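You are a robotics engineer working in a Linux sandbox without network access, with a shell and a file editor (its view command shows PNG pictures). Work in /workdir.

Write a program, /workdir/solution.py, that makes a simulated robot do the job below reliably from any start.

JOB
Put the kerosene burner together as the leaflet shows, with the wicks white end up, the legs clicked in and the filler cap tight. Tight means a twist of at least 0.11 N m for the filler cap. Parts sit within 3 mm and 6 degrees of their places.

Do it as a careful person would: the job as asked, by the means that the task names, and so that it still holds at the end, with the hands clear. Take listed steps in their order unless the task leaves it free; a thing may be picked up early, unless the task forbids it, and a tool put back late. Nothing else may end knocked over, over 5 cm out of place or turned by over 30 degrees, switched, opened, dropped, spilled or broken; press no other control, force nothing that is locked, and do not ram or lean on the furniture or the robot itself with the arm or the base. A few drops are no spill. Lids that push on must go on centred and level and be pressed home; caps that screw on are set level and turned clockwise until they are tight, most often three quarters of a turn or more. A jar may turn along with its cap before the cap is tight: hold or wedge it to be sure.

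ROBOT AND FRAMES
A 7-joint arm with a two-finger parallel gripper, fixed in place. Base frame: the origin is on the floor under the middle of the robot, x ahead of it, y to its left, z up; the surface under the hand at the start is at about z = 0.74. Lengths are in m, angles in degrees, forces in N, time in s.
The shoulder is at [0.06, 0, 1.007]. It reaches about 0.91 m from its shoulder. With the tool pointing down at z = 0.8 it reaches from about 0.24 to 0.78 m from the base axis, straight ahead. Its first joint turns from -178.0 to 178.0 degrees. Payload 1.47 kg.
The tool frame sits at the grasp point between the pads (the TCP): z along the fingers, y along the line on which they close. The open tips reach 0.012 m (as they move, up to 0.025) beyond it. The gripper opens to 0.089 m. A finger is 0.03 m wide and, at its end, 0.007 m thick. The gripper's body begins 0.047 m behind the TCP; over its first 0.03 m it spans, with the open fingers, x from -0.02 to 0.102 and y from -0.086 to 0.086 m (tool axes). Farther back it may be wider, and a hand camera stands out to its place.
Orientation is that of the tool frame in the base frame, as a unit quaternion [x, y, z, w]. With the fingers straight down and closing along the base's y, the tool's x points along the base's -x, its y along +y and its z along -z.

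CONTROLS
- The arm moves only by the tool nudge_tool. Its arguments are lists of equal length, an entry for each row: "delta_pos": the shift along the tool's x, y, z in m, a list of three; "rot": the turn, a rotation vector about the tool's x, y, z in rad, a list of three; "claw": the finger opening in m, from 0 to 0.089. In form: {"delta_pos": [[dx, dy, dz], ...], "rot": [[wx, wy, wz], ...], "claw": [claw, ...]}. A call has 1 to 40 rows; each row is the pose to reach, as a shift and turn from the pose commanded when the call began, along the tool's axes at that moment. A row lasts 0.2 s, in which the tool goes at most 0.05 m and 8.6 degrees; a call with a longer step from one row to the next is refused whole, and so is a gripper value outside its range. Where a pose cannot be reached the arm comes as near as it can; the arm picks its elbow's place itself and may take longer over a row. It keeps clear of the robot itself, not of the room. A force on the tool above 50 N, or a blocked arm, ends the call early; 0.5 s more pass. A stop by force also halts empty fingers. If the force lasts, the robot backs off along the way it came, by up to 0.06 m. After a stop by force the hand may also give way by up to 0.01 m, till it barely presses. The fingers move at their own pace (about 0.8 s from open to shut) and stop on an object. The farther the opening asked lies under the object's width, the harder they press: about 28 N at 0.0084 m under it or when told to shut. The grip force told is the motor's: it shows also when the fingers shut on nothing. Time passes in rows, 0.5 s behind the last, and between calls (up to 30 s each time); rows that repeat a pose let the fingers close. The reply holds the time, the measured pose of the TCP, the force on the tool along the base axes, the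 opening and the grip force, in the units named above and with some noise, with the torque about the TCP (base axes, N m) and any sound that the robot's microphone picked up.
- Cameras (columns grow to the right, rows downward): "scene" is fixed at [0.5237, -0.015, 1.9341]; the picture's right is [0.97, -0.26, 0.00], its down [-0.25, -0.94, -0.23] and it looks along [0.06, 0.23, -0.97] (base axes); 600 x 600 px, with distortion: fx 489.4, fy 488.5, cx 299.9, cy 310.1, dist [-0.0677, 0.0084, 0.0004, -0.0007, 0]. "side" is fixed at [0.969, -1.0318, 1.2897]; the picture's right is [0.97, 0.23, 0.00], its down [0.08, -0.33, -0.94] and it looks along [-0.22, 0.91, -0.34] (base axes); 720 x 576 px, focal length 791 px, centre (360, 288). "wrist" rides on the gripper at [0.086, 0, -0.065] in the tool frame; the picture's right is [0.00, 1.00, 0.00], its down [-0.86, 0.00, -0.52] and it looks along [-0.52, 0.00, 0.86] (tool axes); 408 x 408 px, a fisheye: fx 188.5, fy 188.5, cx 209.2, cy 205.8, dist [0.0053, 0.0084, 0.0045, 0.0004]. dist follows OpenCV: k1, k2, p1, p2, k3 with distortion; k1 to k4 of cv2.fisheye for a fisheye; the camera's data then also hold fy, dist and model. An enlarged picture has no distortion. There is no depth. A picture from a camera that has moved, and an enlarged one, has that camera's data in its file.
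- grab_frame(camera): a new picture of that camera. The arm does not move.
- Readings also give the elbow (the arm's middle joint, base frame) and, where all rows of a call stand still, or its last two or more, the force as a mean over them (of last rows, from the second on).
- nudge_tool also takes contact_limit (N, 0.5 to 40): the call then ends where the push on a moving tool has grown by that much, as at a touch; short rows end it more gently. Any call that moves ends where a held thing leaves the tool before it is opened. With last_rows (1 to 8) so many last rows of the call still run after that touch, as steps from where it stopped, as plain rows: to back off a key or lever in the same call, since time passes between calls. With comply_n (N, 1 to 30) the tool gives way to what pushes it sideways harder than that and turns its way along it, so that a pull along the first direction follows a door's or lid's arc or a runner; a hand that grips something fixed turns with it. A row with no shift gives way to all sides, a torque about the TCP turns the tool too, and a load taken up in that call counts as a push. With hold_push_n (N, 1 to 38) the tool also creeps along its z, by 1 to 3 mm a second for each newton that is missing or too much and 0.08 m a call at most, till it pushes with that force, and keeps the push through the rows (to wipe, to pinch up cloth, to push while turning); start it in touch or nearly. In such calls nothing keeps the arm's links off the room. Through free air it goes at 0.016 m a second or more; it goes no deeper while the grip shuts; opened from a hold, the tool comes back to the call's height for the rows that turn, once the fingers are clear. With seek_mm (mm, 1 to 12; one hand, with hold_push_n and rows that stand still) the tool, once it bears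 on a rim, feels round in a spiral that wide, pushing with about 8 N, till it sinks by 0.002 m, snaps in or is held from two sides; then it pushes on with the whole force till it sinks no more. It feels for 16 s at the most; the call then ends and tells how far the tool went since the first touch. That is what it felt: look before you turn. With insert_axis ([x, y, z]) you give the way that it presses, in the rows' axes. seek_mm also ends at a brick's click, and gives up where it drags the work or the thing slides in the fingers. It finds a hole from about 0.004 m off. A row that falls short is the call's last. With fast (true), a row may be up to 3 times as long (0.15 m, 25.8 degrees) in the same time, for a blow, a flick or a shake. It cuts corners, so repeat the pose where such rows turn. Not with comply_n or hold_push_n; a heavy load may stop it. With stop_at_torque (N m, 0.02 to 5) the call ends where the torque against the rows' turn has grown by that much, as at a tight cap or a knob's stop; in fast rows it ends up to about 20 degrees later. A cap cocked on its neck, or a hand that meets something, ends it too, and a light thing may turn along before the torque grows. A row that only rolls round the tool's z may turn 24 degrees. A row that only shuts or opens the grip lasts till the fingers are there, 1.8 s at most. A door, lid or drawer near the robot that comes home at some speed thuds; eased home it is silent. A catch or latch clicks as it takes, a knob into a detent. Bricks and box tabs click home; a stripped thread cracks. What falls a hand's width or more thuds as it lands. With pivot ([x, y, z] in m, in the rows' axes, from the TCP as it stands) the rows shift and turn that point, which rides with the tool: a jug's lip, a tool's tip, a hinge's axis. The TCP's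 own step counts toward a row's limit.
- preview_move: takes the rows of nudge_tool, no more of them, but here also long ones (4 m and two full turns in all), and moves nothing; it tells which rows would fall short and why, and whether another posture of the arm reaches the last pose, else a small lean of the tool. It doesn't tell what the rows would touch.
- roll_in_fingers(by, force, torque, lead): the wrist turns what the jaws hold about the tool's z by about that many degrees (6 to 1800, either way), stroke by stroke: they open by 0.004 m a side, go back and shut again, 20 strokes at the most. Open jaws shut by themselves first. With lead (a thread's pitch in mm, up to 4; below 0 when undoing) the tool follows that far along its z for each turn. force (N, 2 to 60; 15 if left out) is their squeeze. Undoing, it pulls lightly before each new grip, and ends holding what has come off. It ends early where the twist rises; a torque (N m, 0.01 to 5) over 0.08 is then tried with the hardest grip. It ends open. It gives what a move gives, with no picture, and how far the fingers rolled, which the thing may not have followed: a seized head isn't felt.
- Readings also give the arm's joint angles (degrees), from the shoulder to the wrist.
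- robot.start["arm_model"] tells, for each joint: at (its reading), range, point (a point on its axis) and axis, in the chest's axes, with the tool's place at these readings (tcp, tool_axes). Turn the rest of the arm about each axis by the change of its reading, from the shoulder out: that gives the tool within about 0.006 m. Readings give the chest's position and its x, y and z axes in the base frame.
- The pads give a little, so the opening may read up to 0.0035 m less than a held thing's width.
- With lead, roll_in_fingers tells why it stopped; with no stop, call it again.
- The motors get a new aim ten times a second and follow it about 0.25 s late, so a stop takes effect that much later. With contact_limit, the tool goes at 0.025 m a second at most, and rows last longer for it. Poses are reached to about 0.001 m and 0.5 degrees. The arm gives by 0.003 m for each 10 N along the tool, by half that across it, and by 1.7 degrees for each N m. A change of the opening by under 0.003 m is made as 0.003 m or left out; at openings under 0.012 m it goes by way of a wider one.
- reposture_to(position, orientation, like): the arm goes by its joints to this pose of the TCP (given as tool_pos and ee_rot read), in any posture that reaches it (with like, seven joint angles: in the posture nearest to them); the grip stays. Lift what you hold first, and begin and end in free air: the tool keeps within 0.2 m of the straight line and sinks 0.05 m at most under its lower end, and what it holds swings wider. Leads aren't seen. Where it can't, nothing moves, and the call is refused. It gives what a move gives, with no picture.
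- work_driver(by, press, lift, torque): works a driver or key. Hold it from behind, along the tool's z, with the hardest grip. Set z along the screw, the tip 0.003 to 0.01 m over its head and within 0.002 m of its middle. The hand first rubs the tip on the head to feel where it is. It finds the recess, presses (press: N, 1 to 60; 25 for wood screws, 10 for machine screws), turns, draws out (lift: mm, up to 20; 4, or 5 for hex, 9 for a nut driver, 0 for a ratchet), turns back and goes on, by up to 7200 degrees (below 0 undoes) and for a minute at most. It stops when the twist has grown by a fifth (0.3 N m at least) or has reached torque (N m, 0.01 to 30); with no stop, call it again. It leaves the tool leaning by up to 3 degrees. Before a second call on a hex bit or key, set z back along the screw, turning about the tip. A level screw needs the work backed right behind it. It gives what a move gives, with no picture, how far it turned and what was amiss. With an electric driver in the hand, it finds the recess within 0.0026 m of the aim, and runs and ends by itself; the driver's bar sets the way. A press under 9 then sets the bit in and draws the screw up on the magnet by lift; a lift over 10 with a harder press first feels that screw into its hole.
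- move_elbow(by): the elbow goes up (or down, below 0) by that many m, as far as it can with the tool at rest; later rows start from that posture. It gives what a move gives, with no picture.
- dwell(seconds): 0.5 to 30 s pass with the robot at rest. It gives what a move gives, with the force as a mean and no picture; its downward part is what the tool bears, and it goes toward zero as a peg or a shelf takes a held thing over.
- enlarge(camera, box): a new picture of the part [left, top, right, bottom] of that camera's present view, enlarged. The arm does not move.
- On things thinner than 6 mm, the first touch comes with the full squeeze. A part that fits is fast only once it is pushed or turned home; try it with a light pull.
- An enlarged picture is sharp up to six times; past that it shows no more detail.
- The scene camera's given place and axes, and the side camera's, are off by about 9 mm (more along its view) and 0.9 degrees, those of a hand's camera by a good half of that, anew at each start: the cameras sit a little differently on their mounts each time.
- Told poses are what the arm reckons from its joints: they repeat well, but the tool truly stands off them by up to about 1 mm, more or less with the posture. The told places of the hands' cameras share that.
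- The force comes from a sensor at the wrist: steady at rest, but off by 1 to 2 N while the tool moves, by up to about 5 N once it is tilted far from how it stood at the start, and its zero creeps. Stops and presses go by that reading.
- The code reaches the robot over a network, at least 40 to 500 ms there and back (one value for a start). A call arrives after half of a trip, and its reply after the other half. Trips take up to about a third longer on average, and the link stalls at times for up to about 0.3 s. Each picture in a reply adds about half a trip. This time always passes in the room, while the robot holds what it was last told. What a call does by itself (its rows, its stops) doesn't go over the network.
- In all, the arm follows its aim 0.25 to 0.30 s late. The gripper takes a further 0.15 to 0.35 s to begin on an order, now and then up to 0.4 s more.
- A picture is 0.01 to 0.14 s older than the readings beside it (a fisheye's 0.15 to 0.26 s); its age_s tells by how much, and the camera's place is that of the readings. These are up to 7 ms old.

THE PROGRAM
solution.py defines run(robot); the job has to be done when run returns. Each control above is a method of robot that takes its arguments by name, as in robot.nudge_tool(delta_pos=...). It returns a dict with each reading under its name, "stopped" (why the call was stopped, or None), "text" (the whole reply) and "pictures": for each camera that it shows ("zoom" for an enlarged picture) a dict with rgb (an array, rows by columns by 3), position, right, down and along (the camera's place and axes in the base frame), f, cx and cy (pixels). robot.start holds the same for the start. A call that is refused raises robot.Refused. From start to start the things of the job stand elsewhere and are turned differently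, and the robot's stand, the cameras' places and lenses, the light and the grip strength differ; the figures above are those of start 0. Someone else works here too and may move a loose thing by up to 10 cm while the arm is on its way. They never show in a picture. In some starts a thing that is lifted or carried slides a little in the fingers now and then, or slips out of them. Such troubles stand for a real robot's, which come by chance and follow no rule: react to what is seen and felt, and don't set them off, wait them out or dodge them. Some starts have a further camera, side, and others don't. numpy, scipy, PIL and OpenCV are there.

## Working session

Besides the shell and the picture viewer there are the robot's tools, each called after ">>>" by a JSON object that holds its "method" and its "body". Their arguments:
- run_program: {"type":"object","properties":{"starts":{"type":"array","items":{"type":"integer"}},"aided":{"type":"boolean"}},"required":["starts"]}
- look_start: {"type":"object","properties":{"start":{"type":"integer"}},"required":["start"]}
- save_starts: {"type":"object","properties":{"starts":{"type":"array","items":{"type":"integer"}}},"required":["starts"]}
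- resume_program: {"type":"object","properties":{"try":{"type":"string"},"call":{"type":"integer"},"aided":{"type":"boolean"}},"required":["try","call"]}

Start 0 reads:
time_s: 0.0
tool_pos: [0.4559, 0.0943, 1.0099]
ee_rot: [0.0, 1.0, 0.0, 0.0]
wrist_force: [0.0, 0.0, 0.0]
torque: [0.0, 0.0, 0.0]
finger_gap: 0.0889
finger_force: 0.0
joint angles: [91.4, -37.1, -62.3, 121.9, -32.9, 79.4, -138.4]
elbow: [0.1101, -0.156, 1.255]
chest position: [0.0, -0.0, 1.007]
chest axes: [[1.0, -0.0002, 0.0], [0.0002, 1.0, 0.0], [0.0, 0.0, 1.0]]
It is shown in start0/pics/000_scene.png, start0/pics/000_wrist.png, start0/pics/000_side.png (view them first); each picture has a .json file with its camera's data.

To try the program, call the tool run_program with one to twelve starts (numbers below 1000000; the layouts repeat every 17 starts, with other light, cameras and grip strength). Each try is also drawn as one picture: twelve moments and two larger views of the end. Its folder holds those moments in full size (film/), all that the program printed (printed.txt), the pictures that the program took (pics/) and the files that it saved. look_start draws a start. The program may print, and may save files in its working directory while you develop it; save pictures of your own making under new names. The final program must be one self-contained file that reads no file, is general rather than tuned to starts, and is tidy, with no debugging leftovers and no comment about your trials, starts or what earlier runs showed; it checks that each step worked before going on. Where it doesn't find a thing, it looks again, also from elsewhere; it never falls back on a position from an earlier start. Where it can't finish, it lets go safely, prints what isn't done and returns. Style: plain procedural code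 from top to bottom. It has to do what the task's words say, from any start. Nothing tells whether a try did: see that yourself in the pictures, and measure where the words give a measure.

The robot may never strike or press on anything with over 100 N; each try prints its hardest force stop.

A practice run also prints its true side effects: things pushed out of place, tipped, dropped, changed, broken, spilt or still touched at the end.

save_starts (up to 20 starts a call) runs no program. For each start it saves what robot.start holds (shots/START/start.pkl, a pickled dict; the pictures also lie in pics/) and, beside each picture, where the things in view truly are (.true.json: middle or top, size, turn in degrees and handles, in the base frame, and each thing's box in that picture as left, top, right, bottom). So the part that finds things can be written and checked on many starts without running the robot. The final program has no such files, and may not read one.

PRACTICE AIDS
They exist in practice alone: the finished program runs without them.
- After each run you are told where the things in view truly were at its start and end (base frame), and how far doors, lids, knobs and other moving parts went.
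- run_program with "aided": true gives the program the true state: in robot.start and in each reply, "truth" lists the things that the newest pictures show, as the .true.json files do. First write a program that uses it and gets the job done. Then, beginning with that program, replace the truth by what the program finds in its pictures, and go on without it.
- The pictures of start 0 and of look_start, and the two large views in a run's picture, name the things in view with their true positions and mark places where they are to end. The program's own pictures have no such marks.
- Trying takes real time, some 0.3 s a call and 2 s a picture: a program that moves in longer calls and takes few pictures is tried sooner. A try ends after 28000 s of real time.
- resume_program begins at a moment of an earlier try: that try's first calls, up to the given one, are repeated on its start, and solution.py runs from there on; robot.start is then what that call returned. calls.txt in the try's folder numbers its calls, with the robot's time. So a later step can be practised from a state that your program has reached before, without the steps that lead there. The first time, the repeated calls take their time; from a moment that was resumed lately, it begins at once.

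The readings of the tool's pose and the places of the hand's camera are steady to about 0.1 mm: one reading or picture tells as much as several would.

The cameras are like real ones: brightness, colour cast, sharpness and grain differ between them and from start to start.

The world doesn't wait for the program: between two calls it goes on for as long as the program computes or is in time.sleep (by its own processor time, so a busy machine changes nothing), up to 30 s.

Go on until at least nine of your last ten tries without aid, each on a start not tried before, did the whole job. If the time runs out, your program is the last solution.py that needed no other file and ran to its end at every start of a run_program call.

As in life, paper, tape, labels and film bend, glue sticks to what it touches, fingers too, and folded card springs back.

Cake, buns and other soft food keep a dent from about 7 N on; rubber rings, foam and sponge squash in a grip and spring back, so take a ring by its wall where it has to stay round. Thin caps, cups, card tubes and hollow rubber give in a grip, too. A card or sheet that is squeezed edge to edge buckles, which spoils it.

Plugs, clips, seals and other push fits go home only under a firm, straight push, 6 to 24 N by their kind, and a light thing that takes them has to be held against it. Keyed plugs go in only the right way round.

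```bash
cd /workdir; ls -laR . | head -50; cat start0/pics/*.json; nproc; free -g; python3 -V
```

```text
.:
total 16
drwxr-xr-x  4 agent agent 4096 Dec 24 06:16 .
drwxr-xr-x 22 root  root  4096 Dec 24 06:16 ..
drwxr-xr-x  2 agent agent 4096 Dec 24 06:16 pics
drwxr-xr-x  3 agent agent 4096 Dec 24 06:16 start0

./pics:
total 8
drwxr-xr-x 2 agent agent 4096 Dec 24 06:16 .
drwxr-xr-x 4 agent agent 4096 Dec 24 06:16 ..

./start0:
total 12
drwxr-xr-x 3 agent agent 4096 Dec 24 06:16 .
drwxr-xr-x 4 agent agent 4096 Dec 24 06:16 ..
drwxr-xr-x 2 agent agent 4096 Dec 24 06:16 pics

./start0/pics:
total 1236
drwxr-xr-x 2 agent agent   4096 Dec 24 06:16 .
drwxr-xr-x 3 agent agent   4096 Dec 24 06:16 ..
-rw-r--r-- 1 agent agent    274 Jan  1  1970 000_scene.json
-rw-r--r-- 1 agent agent 509481 Jan  1  1970 000_scene.png
-rw-r--r-- 1 agent agent    195 Jan  1  1970 000_side.json
-rw-r--r-- 1 agent agent 519522 Jan  1  1970 000_side.png
-rw-r--r-- 1 agent agent    270 Jan  1  1970 000_wrist.json
-rw-r--r-- 1 agent agent 210486 Jan  1  1970 000_wrist.png
{"position": [0.5237, -0.015, 1.9341], "right": [0.9669, -0.255, 0.0], "down": [-0.2479, -0.94, -0.2343], "along": [0.0597, 0.2265, -0.9722], "f": 489.4, "cx": 299.9, "cy": 310.1, "fy": 488.5, "dist": [-0.0677, 0.0084, 0.0004, -0.0007, 0], "model": "radial", "age_s": 0.042}{"position": [0.969, -1.0318, 1.2897], "right": [0.9725, 0.233, 0.0], "down": [0.0791, -0.3303, -0.9406], "along": [-0.2192, 0.9147, -0.3396], "f": 791.3, "cx": 360.0, "cy": 288.0, "age_s": 0.05}{"position": [0.3696, 0.0935, 1.0742], "right": [-0.001, 1.0, -0.0005], "down": [0.8561, 0.0012, 0.5169], "along": [0.5169, 0.0001, -0.8561], "f": 188.5, "cx": 209.2, "cy": 205.8, "fy": 188.5, "dist": [0.0053, 0.0084, 0.0045, 0.0004], "model": "fisheye", "age_s": 0.234}2
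               total        used        free      shared  buff/cache   available
Mem:               3           0           3           0           0           3
Swap:              0           0           0
Python 3.13.15
```

View /workdir/start0/pics/000_scene.png

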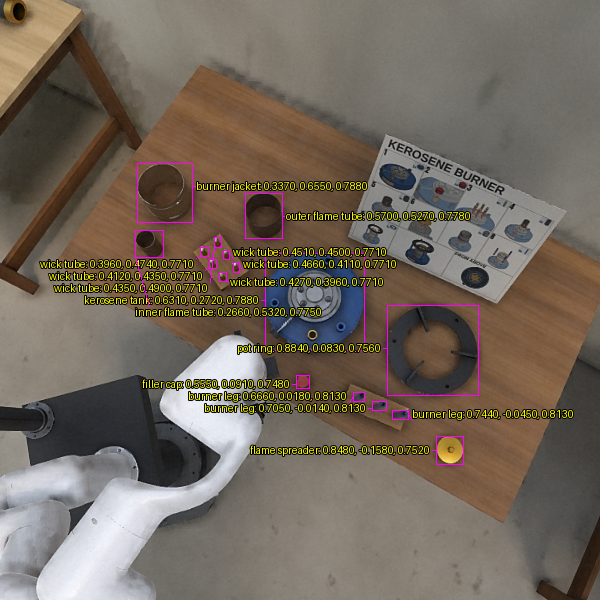

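View /workdir/start0/pics/000_wrist.png

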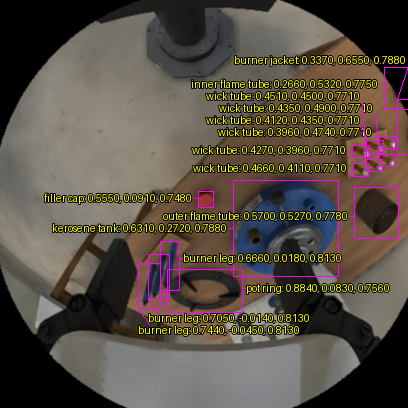

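View /workdir/start0/pics/000_side.png

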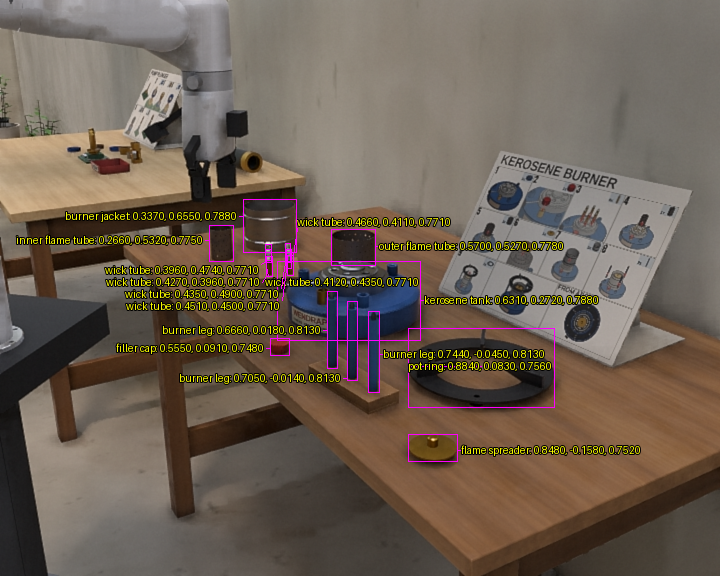

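>>> {"method": "save_starts", "body": {"starts": [0,1,2,3,4,5,6,7,8,9,10,11,12,13,14,15,16]}}

```text
shots/0: start.pkl, pics/000_scene.true.json, pics/000_wrist.true.json, pics/000_side.true.json
shots/1: start.pkl, pics/000_scene.true.json, pics/000_wrist.true.json, pics/000_side.true.json
shots/2: start.pkl, pics/000_scene.true.json, pics/000_wrist.true.json, pics/000_side.true.json
shots/3: start.pkl, pics/000_scene.true.json, pics/000_wrist.true.json, pics/000_side.true.json
shots/4: start.pkl, pics/000_scene.true.json, pics/000_wrist.true.json, pics/000_side.true.json
shots/5: start.pkl, pics/000_scene.true.json, pics/000_wrist.true.json, pics/000_side.true.json
shots/6: start.pkl, pics/000_scene.true.json, pics/000_wrist.true.json, pics/000_side.true.json
shots/7: start.pkl, pics/000_scene.true.json, pics/000_wrist.true.json, pics/000_side.true.json
shots/8: start.pkl, pics/000_scene.true.json, pics/000_wrist.true.json, pics/000_side.true.json
shots/9: start.pkl, pics/000_scene.true.json, pics/000_wrist.true.json, pics/000_side.true.json
shots/10: start.pkl, pics/000_scene.true.json, pics/000_wrist.true.json, pics/000_side.true.json
shots/11: start.pkl, pics/000_scene.true.json, pics/000_wrist.true.json, pics/000_side.true.json
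shots/12: start.pkl, pics/000_scene.true.json, pics/000_wrist.true.json, pics/000_side.true.json
shots/13: start.pkl, pics/000_scene.true.json, pics/000_wrist.true.json, pics/000_side.true.json
shots/14: start.pkl, pics/000_scene.true.json, pics/000_wrist.true.json, pics/000_side.true.json
shots/15: start.pkl, pics/000_scene.true.json, pics/000_wrist.true.json, pics/000_side.true.json
shots/16: start.pkl, pics/000_scene.true.json, pics/000_wrist.true.json, pics/000_side.true.json
```

```bash
cd /workdir; cat > solution.py <<'E'
import numpy as np
def run(robot):
    s=robot.start
    for k,v in s.items():
        if k!='pictures': print(k, v)
    print({k:list(v.keys()) for k,v in s['pictures'].items()})
    r=robot.enlarge(camera='side',box=[430,140,700,380])
    print(r['text'])
    print({k:{a:b for a,b in v.items() if a!='rgb'} for k,v in r['pictures'].items()})
    robot.enlarge(camera='scene',box=[360,120,570,310])
    robot.enlarge(camera='side',box=[460,160,580,280])
    robot.enlarge(camera='side',box=[570,170,690,290])
    robot.enlarge(camera='side',box=[440,220,560,340])
    robot.enlarge(camera='side',box=[540,250,660,370])
    robot.enlarge(camera='scene',box=[255,240,375,360])
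    robot.enlarge(camera='side',box=[280,220,430,370])
    robot.enlarge(camera='side',box=[200,190,320,310])
    robot.enlarge(camera='side',box=[400,310,560,470])
    robot.enlarge(camera='side',box=[260,280,400,420])
    robot.enlarge(camera='scene',box=[380,295,490,405])
    robot.enlarge(camera='scene',box=[130,160,290,320])
E
```

```text
(no output)
```

>>> {"method": "run_program", "body": {"starts": [0], "aided": true}}

```text
start 0: the program ran to its end; ended at 2 s after 13 calls; force stops 0; side effects: none; picture: runs/002_start0/film.png
truly, at the start (base frame, m): kerosene tank middle [0.631, 0.272, 0.788], turned -36.0 degrees; wick tube middle [0.396, 0.474, 0.771], turned -69.0 degrees; wick tube middle [0.412, 0.435, 0.771], turned -69.0 degrees; wick tube middle [0.427, 0.396, 0.771], turned -69.0 degrees; wick tube middle [0.435, 0.49, 0.771], turned -69.0 degrees; wick tube middle [0.451, 0.45, 0.771], turned -69.0 degrees; wick tube middle [0.466, 0.411, 0.771], turned -69.0 degrees; inner flame tube middle [0.266, 0.532, 0.775], turned -16.0 degrees; outer flame tube middle [0.57, 0.527, 0.778], turned -126.0 degrees; burner jacket middle [0.337, 0.655, 0.788], turned 169.0 degrees; flame spreader middle [0.848, -0.158, 0.752], turned 173.0 degrees; pot ring middle [0.884, 0.083, 0.756], turned -57.0 degrees; burner leg middle [0.666, 0.018, 0.813], turned -39.0 degrees; burner leg middle [0.705, -0.014, 0.813], turned -39.0 degrees; burner leg middle [0.744, -0.045, 0.813], turned -39.0 degrees; filler cap middle [0.555, 0.091, 0.748], turned -95.0 degrees
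truly, at the end (base frame, m): kerosene tank middle [0.631, 0.272, 0.788], turned -36.0 degrees; wick tube middle [0.396, 0.474, 0.771], turned -69.0 degrees; wick tube middle [0.412, 0.435, 0.771], turned -69.0 degrees; wick tube middle [0.427, 0.396, 0.771], turned -69.0 degrees; wick tube middle [0.435, 0.49, 0.771], turned -69.0 degrees; wick tube middle [0.451, 0.45, 0.771], turned -69.0 degrees; wick tube middle [0.466, 0.411, 0.771], turned -69.0 degrees; inner flame tube middle [0.266, 0.532, 0.775], turned -16.0 degrees; outer flame tube middle [0.57, 0.527, 0.778], turned -126.0 degrees; burner jacket middle [0.337, 0.655, 0.788], turned 169.0 degrees; flame spreader middle [0.848, -0.158, 0.752], turned 173.0 degrees; pot ring middle [0.884, 0.083, 0.756], turned -57.0 degrees; burner leg middle [0.666, 0.018, 0.813], turned -39.0 degrees; burner leg middle [0.705, -0.014, 0.813], turned -39.0 degrees; burner leg middle [0.744, -0.045, 0.813], turned -39.0 degrees; filler cap middle [0.555, 0.091, 0.748], turned -95.0 degrees
oot_top_z': [0.74, 0.81]}, {'name': 'outer flame tube', 'centre': [0.57, 0.527, 0.778], 'size': [0.097, 0.097, 0.076], 'yaw': -126.0, 'tilt': 0, 'foot_top_z': [0.74, 0.816]}, {'name': 'burner jacket', 'centre': [0.337, 0.655, 0.788], 'size': [0.122, 0.122, 0.096], 'yaw': 169.0, 'tilt': 0, 'foot_top_z': [0.74, 0.836]}, {'name': 'flame spreader', 'centre': [0.848, -0.158, 0.752], 'size': [0.062, 0.062, 0.024], 'yaw': 173.0, 'tilt': 0, 'foot_top_z': [0.74, 0.763]}, {'name': 'pot ring', 'centre': [0.884, 0.083, 0.756], 'size': [0.222, 0.224, 0.032], 'yaw': -57.0, 'tilt': 0, 'foot_top_z': [0.74, 0.772]}, {'name': 'burner leg', 'centre': [0.666, 0.018, 0.813], 'size': [0.015, 0.015, 0.135], 'yaw': -39.0, 'tilt': 0, 'foot_top_z': [0.746, 0.881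]}, {'name': 'burner leg', 'centre': [0.705, -0.014, 0.813], 'size': [0.015, 0.015, 0.135], 'yaw': -39.0, 'tilt': 0, 'foot_top_z': [0.746, 0.881]}, {'name': 'burner leg', 'centre': [0.744, -0.045, 0.813], 'size': [0.015, 0.015, 0.135], 'yaw': -39.0, 'tilt': 0, 'foot_top_z': [0.746, 0.881]}, {'name': 'filler cap', 'centre': [0.555, 0.091, 0.748], 'size': [0.032, 0.03, 0.016], 'yaw': -95.0, 'tilt': 0, 'foot_top_z': [0.74, 0.756]}]
arm_model {'at': [91.45, -37.1, -62.27, 121.91, -32.9, 79.45, -138.37], 'range': [[-175.0, 175.0], [-116.0, 118.0], [-175.0, 175.0], [-3.0, 181.0], [-175.0, 175.0], [-95.0, 178.0], [-175.0, 175.0]], 'point': [[0.06, 0.0, 0.0], [0.06, 0.0, 0.0], [0.0645, -0.1767, 0.2337], [0.1104, -0.156, 0.2484], [0.3991, 0.044, 0.2496], [0.3991, 0.044, 0.2496], [0.4559, 0.0944, 0.1526]], 'axis': [[0.0, 0.0, 1.0], [-0.9997, -0.0253, 0.0], [0.0152, -0.603, 0.7976], [-0.483, 0.694, 0.5339], [0.7351, 0.6527, -0.1833], [-0.664, 0.7478, 0.0], [-0.0001, -0.0001, -1.0]], 'slides': [False, False, False, False, False, False, False], 'tcp': [0.4559, 0.0944, 0.0028], 'tool_axes': [[-1.0, 0.0005, 0.0001], [0.0005, 1.0, -0.0001], [-0.0001, -0.0001, -1.0]]}
{'scene': ['position', 'right', 'down', 'along', 'f', 'cx', 'cy', 'fy', 'dist', 'model', 'age_s', 'rgb'], 'wrist': ['position', 'right', 'down', 'along', 'f', 'cx', 'cy', 'fy', 'dist', 'model', 'age_s', 'rgb'], 'side': ['position', 'right', 'down', 'along', 'f', 'cx', 'cy', 'age_s', 'rgb']}
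2.40 times; it has an f, cx and cy of its own
{'zoom': {'position': array([ 0.969 , -1.0318,  1.2897]), 'right': array([0.9725, 0.233 , 0.    ]), 'down': array([ 0.0791, -0.3303, -0.9406]), 'along': array([-0.2192,  0.9147, -0.3396]), 'f': 1899.1, 'cx': -132.0, 'cy': 355.2, 'age_s': 0.039}}
```

```bash
cd /workdir; ls -R runs | head -60; cat runs/002_start0/printed.txt | head -c 5000; cat runs/002_start0/calls.txt; cat shots/0/pics/000_scene.true.json | head -c 3000
```

```text
runs:
002_start0

runs/002_start0:
calls.txt
film
film.png
pics
printed.txt
solution.py

runs/002_start0/film:
00_0s.png
01_0s.png
02_0s.png
03_0s.png
04_0s.png
05_0s.png
06_2s.png
07_2s.png
08_2s.png
09_2s.png
10_2s.png
11_2s.png

runs/002_start0/pics:
000_scene.json
000_scene.png
000_side.json
000_side.png
000_wrist.json
000_wrist.png
001_zoom.json
001_zoom.png
002_zoom.json
002_zoom.png
003_zoom.json
003_zoom.png
004_zoom.json
004_zoom.png
005_zoom.json
005_zoom.png
006_zoom.json
006_zoom.png
007_zoom.json
007_zoom.png
008_zoom.json
008_zoom.png
009_zoom.json
009_zoom.png
010_zoom.json
010_zoom.png
011_zoom.json
011_zoom.png
012_zoom.json
012_zoom.png
013_zoom.json
013_zoom.png
stopped None
text time_s: 0.0
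tool_pos: [0.4559, 0.0943, 1.0099]
ee_rot: [0.0, 1.0, 0.0, 0.0]
wrist_force: [0.0, 0.0, 0.0]
torque: [0.0, 0.0, 0.0]
finger_gap: 0.0889
finger_force: 0.0
joint angles: [91.4, -37.1, -62.3, 121.9, -32.9, 79.4, -138.4]
elbow: [0.1101, -0.156, 1.255]
chest position: [0.0, -0.0, 1.007]
chest axes: [[1.0, -0.0002, 0.0], [0.0002, 1.0, 0.0], [0.0, 0.0, 1.0]]
time_s 0.0
tool_pos [0.4559, 0.0943, 1.0099]
ee_rot [0.0, 1.0, 0.0, 0.0]
wrist_force [0.0, 0.0, 0.0]
torque [0.0, 0.0, 0.0]
finger_gap 0.0889
finger_force 0.0
joint angles [91.4, -37.1, -62.3, 121.9, -32.9, 79.4, -138.4]
elbow [0.1101, -0.156, 1.255]
chest position [0.0, -0.0, 1.007]
chest axes [[1.0, -0.0002, 0.0], [0.0002, 1.0, 0.0], [0.0, 0.0, 1.0]]
truth [{'name': 'kerosene tank', 'centre': [0.631, 0.272, 0.788], 'size': [0.24, 0.248, 0.097], 'yaw': -36.0, 'tilt': 0, 'foot_top_z': [0.74, 0.837]}, {'name': 'wick tube', 'centre': [0.396, 0.474, 0.771], 'size': [0.012, 0.012, 0.055], 'yaw': -69.0, 'tilt': 0, 'foot_top_z': [0.744, 0.799]}, {'name': 'wick tube', 'centre': [0.412, 0.435, 0.771], 'size': [0.012, 0.012, 0.055], 'yaw': -69.0, 'tilt': 0, 'foot_top_z': [0.744, 0.799]}, {'name': 'wick tube', 'centre': [0.427, 0.396, 0.771], 'size': [0.012, 0.012, 0.055], 'yaw': -69.0, 'tilt': 0, 'foot_top_z': [0.744, 0.799]}, {'name': 'wick tube', 'centre': [0.435, 0.49, 0.771], 'size': [0.012, 0.012, 0.055], 'yaw': -69.0, 'tilt': 0, 'foot_top_z': [0.744, 0.799]}, {'name': 'wick tube', 'centre': [0.451, 0.45, 0.771], 'size': [0.012, 0.012, 0.055], 'yaw': -69.0, 'tilt': 0, 'foot_top_z': [0.744, 0.799]}, {'name': 'wick tube', 'centre': [0.466, 0.411, 0.771], 'size': [0.012, 0.012, 0.055], 'yaw': -69.0, 'tilt': 0, 'foot_top_z': [0.744, 0.799]}, {'name': 'inner flame tube', 'centre': [0.266, 0.532, 0.775], 'size': [0.052, 0.052, 0.07],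 'yaw': -16.0, 'tilt': 0, 'foot_top_z': [0.74, 0.81]}, {'name': 'outer flame tube', 'centre': [0.57, 0.527, 0.778], 'size': [0.097, 0.097, 0.076], 'yaw': -126.0, 'tilt': 0, 'foot_top_z': [0.74, 0.816]}, {'name': 'burner jacket', 'centre': [0.337, 0.655, 0.788], 'size': [0.122, 0.122, 0.096], 'yaw': 169.0, 'tilt': 0, 'foot_top_z': [0.74, 0.836]}, {'name': 'flame spreader', 'centre': [0.848, -0.158, 0.752], 'size': [0.062, 0.062, 0.024], 'yaw': 173.0, 'tilt': 0, 'foot_top_z': [0.74, 0.763]}, {'name': 'pot ring', 'centre': [0.884, 0.083, 0.756], 'size': [0.222, 0.224, 0.032], 'yaw': -57.0, 'tilt': 0, 'foot_top_z': [0.74, 0.772]}, {'name': 'burner leg', 'centre': [0.666, 0.018, 0.813], 'size': [0.015, 0.015, 0.135], 'yaw': -39.0, 'tilt': 0, 'foot_top_z': [0.746, 0.881]}, {'name': 'burner leg', 'centre': [0.705, -0.014, 0.813], 'size': [0.015, 0.015, 0.135], 'yaw': -39.0, 'tilt': 0, 'foot_top_z': [0.746, 0.881]}, {'name': 'burner leg', 'centre': [0.744, -0.045, 0.813], 'size': [0.015, 0.015, 0.135], 'yaw': -39.0, 'tilt': 0, 'foot_top_z': [0.746, 0.881]}, {'name': 'filler cap', 'centre': [0.555, 0.091, 0.748], 'size': [0.032, 0.03, 0.016], 'yaw': -95.0, 'tilt': 0, 'foot_top_z': [0.74, 0.756]}]
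arm_model {'at': [91.45, -37.1, -62.27, 121.91, -32.9, 79.45, -138.37], 'range': [[-175.0, 175.0], [-116.0, 118.0], [-175.0, 175.0], [-3.0, 181.0], [-175.0, 175.0], [-95.0, 178.0], [-175.0, 175.0]], 'point': [[0.06, 0.0, 0.0], [0.06, 0.0, 0.0], [0.0645, -0.1767, 0.2337], [0.1104, -0.156, 0.2484], [0.3991, 0.044, 0.2496], [0.3991, 0.044, 0.2496], [0.4559, 0.0944, 0.1526]], 'axis': [[0.0, 0.0, 1.0], [-0.9997, -0.0253, 0.0], [0.0152, -0.603, 0.7976], [-0.483, 0.694, 0.5339], [0.7351, 0.6527, -0.1833], [-0.664, 0.7478, 0.0], [-0.0001, -0.0001, -1.0]], 'slides': [False, False, False, False, False, False, False], 'tcp': [0.4559, 0.0944, 0.0028], 'tool_axes': [[-1.0, 0.0005, 0.0001], [0.0005, 1.0, -0.0001], [-0.0001, -0.0001, -1.0]]}
{'scene': ['position', 'right', 'down', 'along', 'f', 'cx', 'cy', 'fy', 'dist', 'model', 'age_s', 'rgb'], 'wrist': ['position', 'right', 'down', 'along', 'f', 'cx', 'cy', 'fy', 'dist', 'model', 'age_s', 'rgb'], 'side': ['position', 'right', 'down', 'along', 'f', 'cx', 'cy', 'age_s', 'rgb']}
2.40 times; it has an f, cx and cy of its own
{'zoom': {'position': array([ 0.969 , -1.0318,  1.2897]), 'right': array([0.9725, 0.233 , 0.    ]), 'down': array([ 0.0791, -0.3303, -0.9406]), 'along': array([-0.2192,  0.9147, -0.3396]), 'f': 1899.1, 'cx': -132.0, 'cy': 355.2, 'age_s': 0.039}}
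1 0.1 s enlarge
2 0.2 s enlarge
3 0.3 s enlarge
4 0.4 s enlarge
5 0.6 s enlarge
6 0.7 s enlarge
7 0.8 s enlarge
8 0.9 s enlarge
9 1.0 s enlarge
10 1.1 s enlarge
11 1.3 s enlarge
12 1.4 s enlarge
13 1.5 s enlarge
{"time_s": 0.0, "things": [{"name": "kerosene tank", "centre": [0.631, 0.272, 0.788], "size": [0.24, 0.248, 0.097], "yaw": -36.0, "tilt": 0, "foot_top_z": [0.74, 0.837], "box": [265, 253, 364, 350]}, {"name": "wick tube", "centre": [0.396, 0.474, 0.771], "size": [0.012, 0.012, 0.055], "yaw": -69.0, "tilt": 0, "foot_top_z": [0.744, 0.799], "box": [200, 247, 208, 256]}, {"name": "wick tube", "centre": [0.412, 0.435, 0.771], "size": [0.012, 0.012, 0.055], "yaw": -69.0, "tilt": 0, "foot_top_z": [0.744, 0.799], "box": [209, 259, 216, 268]}, {"name": "wick tube", "centre": [0.427, 0.396, 0.771], "size": [0.012, 0.012, 0.055], "yaw": -69.0, "tilt": 0, "foot_top_z": [0.744, 0.799], "box": [219, 272, 226, 281]}, {"name": "wick tube", "centre": [0.435, 0.49, 0.771], "size": [0.012, 0.012, 0.055], "yaw": -69.0, "tilt": 0, "foot_top_z": [0.744, 0.799], "box": [214, 237, 221, 247]}, {"name": "wick tube", "centre": [0.451, 0.45, 0.771], "size": [0.012, 0.012, 0.055], "yaw": -69.0, "tilt": 0, "foot_top_z": [0.744, 0.799], "box": [223, 250, 229, 259]}, {"name": "wick tube", "centre": [0.466, 0.411, 0.771], "size": [0.012, 0.012, 0.055], "yaw": -69.0, "tilt": 0, "foot_top_z": [0.744, 0.799], "box": [233, 262, 239, 272]}, {"name": "inner flame tube", "centre": [0.266, 0.532, 0.775], "size": [0.052, 0.052, 0.07], "yaw": -16.0, "tilt": 0, "foot_top_z": [0.74, 0.81], "box": [135, 230, 163, 257]}, {"name": "outer flame tube", "centre": [0.57, 0.527, 0.778], "size": [0.097, 0.097, 0.076], "yaw": -126.0, "tilt": 0, "foot_top_z": [0.74, 0.816], "box": [245, 193, 282, 238]}, {"name": "burner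 jacket", "centre": [0.337, 0.655, 0.788], "size": [0.122, 0.122, 0.096], "yaw": 169.0, "tilt": 0, "foot_top_z": [0.74, 0.836], "box": [137, 163, 192, 222]}, {"name": "flame spreader", "centre": [0.848, -0.158, 0.752], "size": [0.062, 0.062, 0.024], "yaw": 173.0, "tilt": 0, "foot_top_z": [0.74, 0.763], "box": [436, 436, 463, 464]}, {"name": "pot ring", "centre": [0.884, 0.083, 0.756], "size": [0.222, 0.224, 0.032], "yaw": -57.0, "tilt": 0, "foot_top_z": [0.74, 0.772], "box": [387, 305, 478, 395]}, {"name": "burner leg", "centre": [0.666, 0.018, 0.813], "size": [0.015, 0.015, 0.135], "yaw": -39.0, "tilt": 0, "foot_top_z": [0.746, 0.881], "box": [353, 392, 364, 401]}, {"name": "burner leg", "centre": [0.705, -0.014, 0.813], "size": [0.015, 0.015, 0.135], "yaw": -39.0, "tilt": 0, "foot_top_z": [0.746, 0.881], "box": [372, 401, 386, 410]}, {"name": "burner leg", "centre": [0.744, -0.045, 0.813], "size": [0.015, 0.015, 0.135], "yaw": -39.0, "tilt": 0, "foot_top_z": [0.746, 0.881], "box": [392, 410, 408, 419]}, {"name": "filler cap", "centre": [0.555, 0.091, 0.748], "size": [0.032, 0.03, 0.016], "yaw": -95.0, "tilt": 0, "foot_top_z": [0.74, 0.756], "box": [296, 375, 309, 388]}]}
```

View /workdir/runs/002_start0/pics/001_zoom.png

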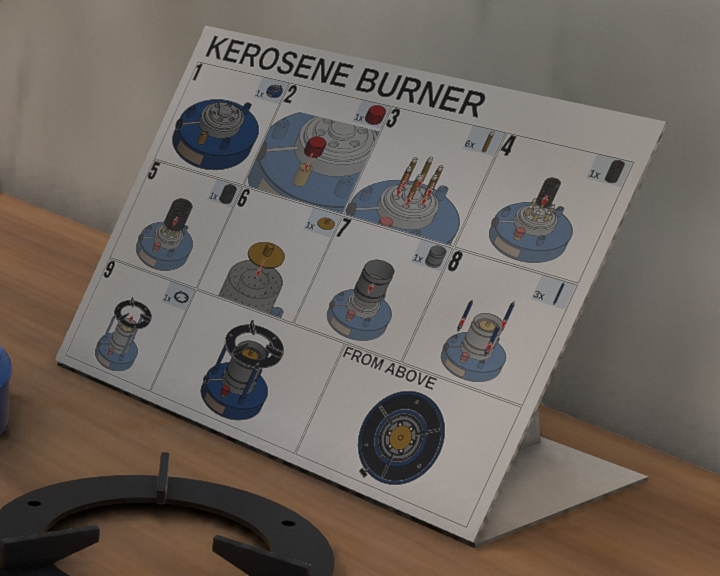

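View /workdir/runs/002_start0/pics/002_zoom.png

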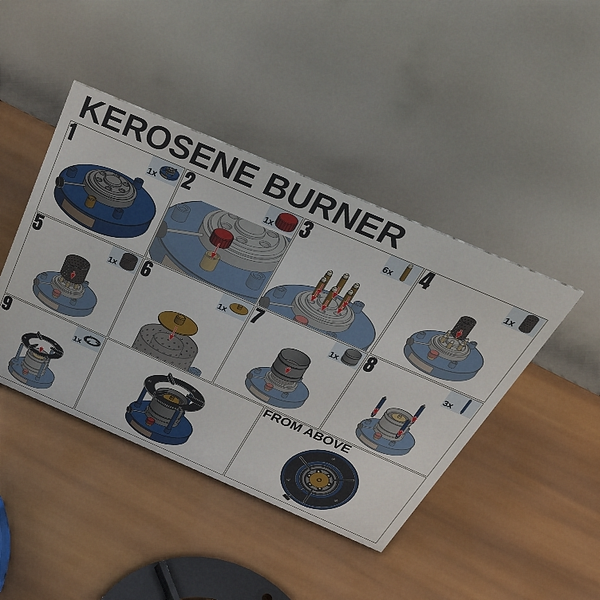

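```bash
cd /workdir; mkdir -p v; cat > mont.py <<'E'
import sys, cv2, numpy as np
def mont(files, out, cols=2, size=None, label=True):
    ims=[cv2.imread(f) if isinstance(f,str) else f for f in files]
    if size: ims=[cv2.resize(i,(int(i.shape[1]*size/max(i.shape[:2])),int(i.shape[0]*size/max(i.shape[:2]))),interpolation=cv2.INTER_AREA if max(i.shape[:2])>size else cv2.INTER_CUBIC) for i in ims]
    h=max(i.shape[0] for i in ims); w=max(i.shape[1] for i in ims)
    rows=(len(ims)+cols-1)//cols
    M=np.zeros((rows*h,cols*w,3),np.uint8)
    for k,i in enumerate(ims):
        i=i.copy()
        if label:
            t=files[k].split('/')[-1][:-4] if isinstance(files[k],str) else str(k)
            cv2.putText(i,t,(3,14),0,0.45,(0,255,255),1)
        M[k//cols*h:k//cols*h+i.shape[0],k%cols*w:k%cols*w+i.shape[1]]=i
    cv2.imwrite(out,M)
if __name__=='__main__':
    mont(sys.argv[4:],sys.argv[1],int(sys.argv[2]),int(sys.argv[3]))
E
P=runs/002_start0/pics; python3 mont.py v/a.png 2 600 $P/00[3-6]_zoom.png;  python3 mont.py v/b.png 3 520 $P/00[7-9]_zoom.png $P/01[0-3]_zoom.png
```

```text
(no output)
```

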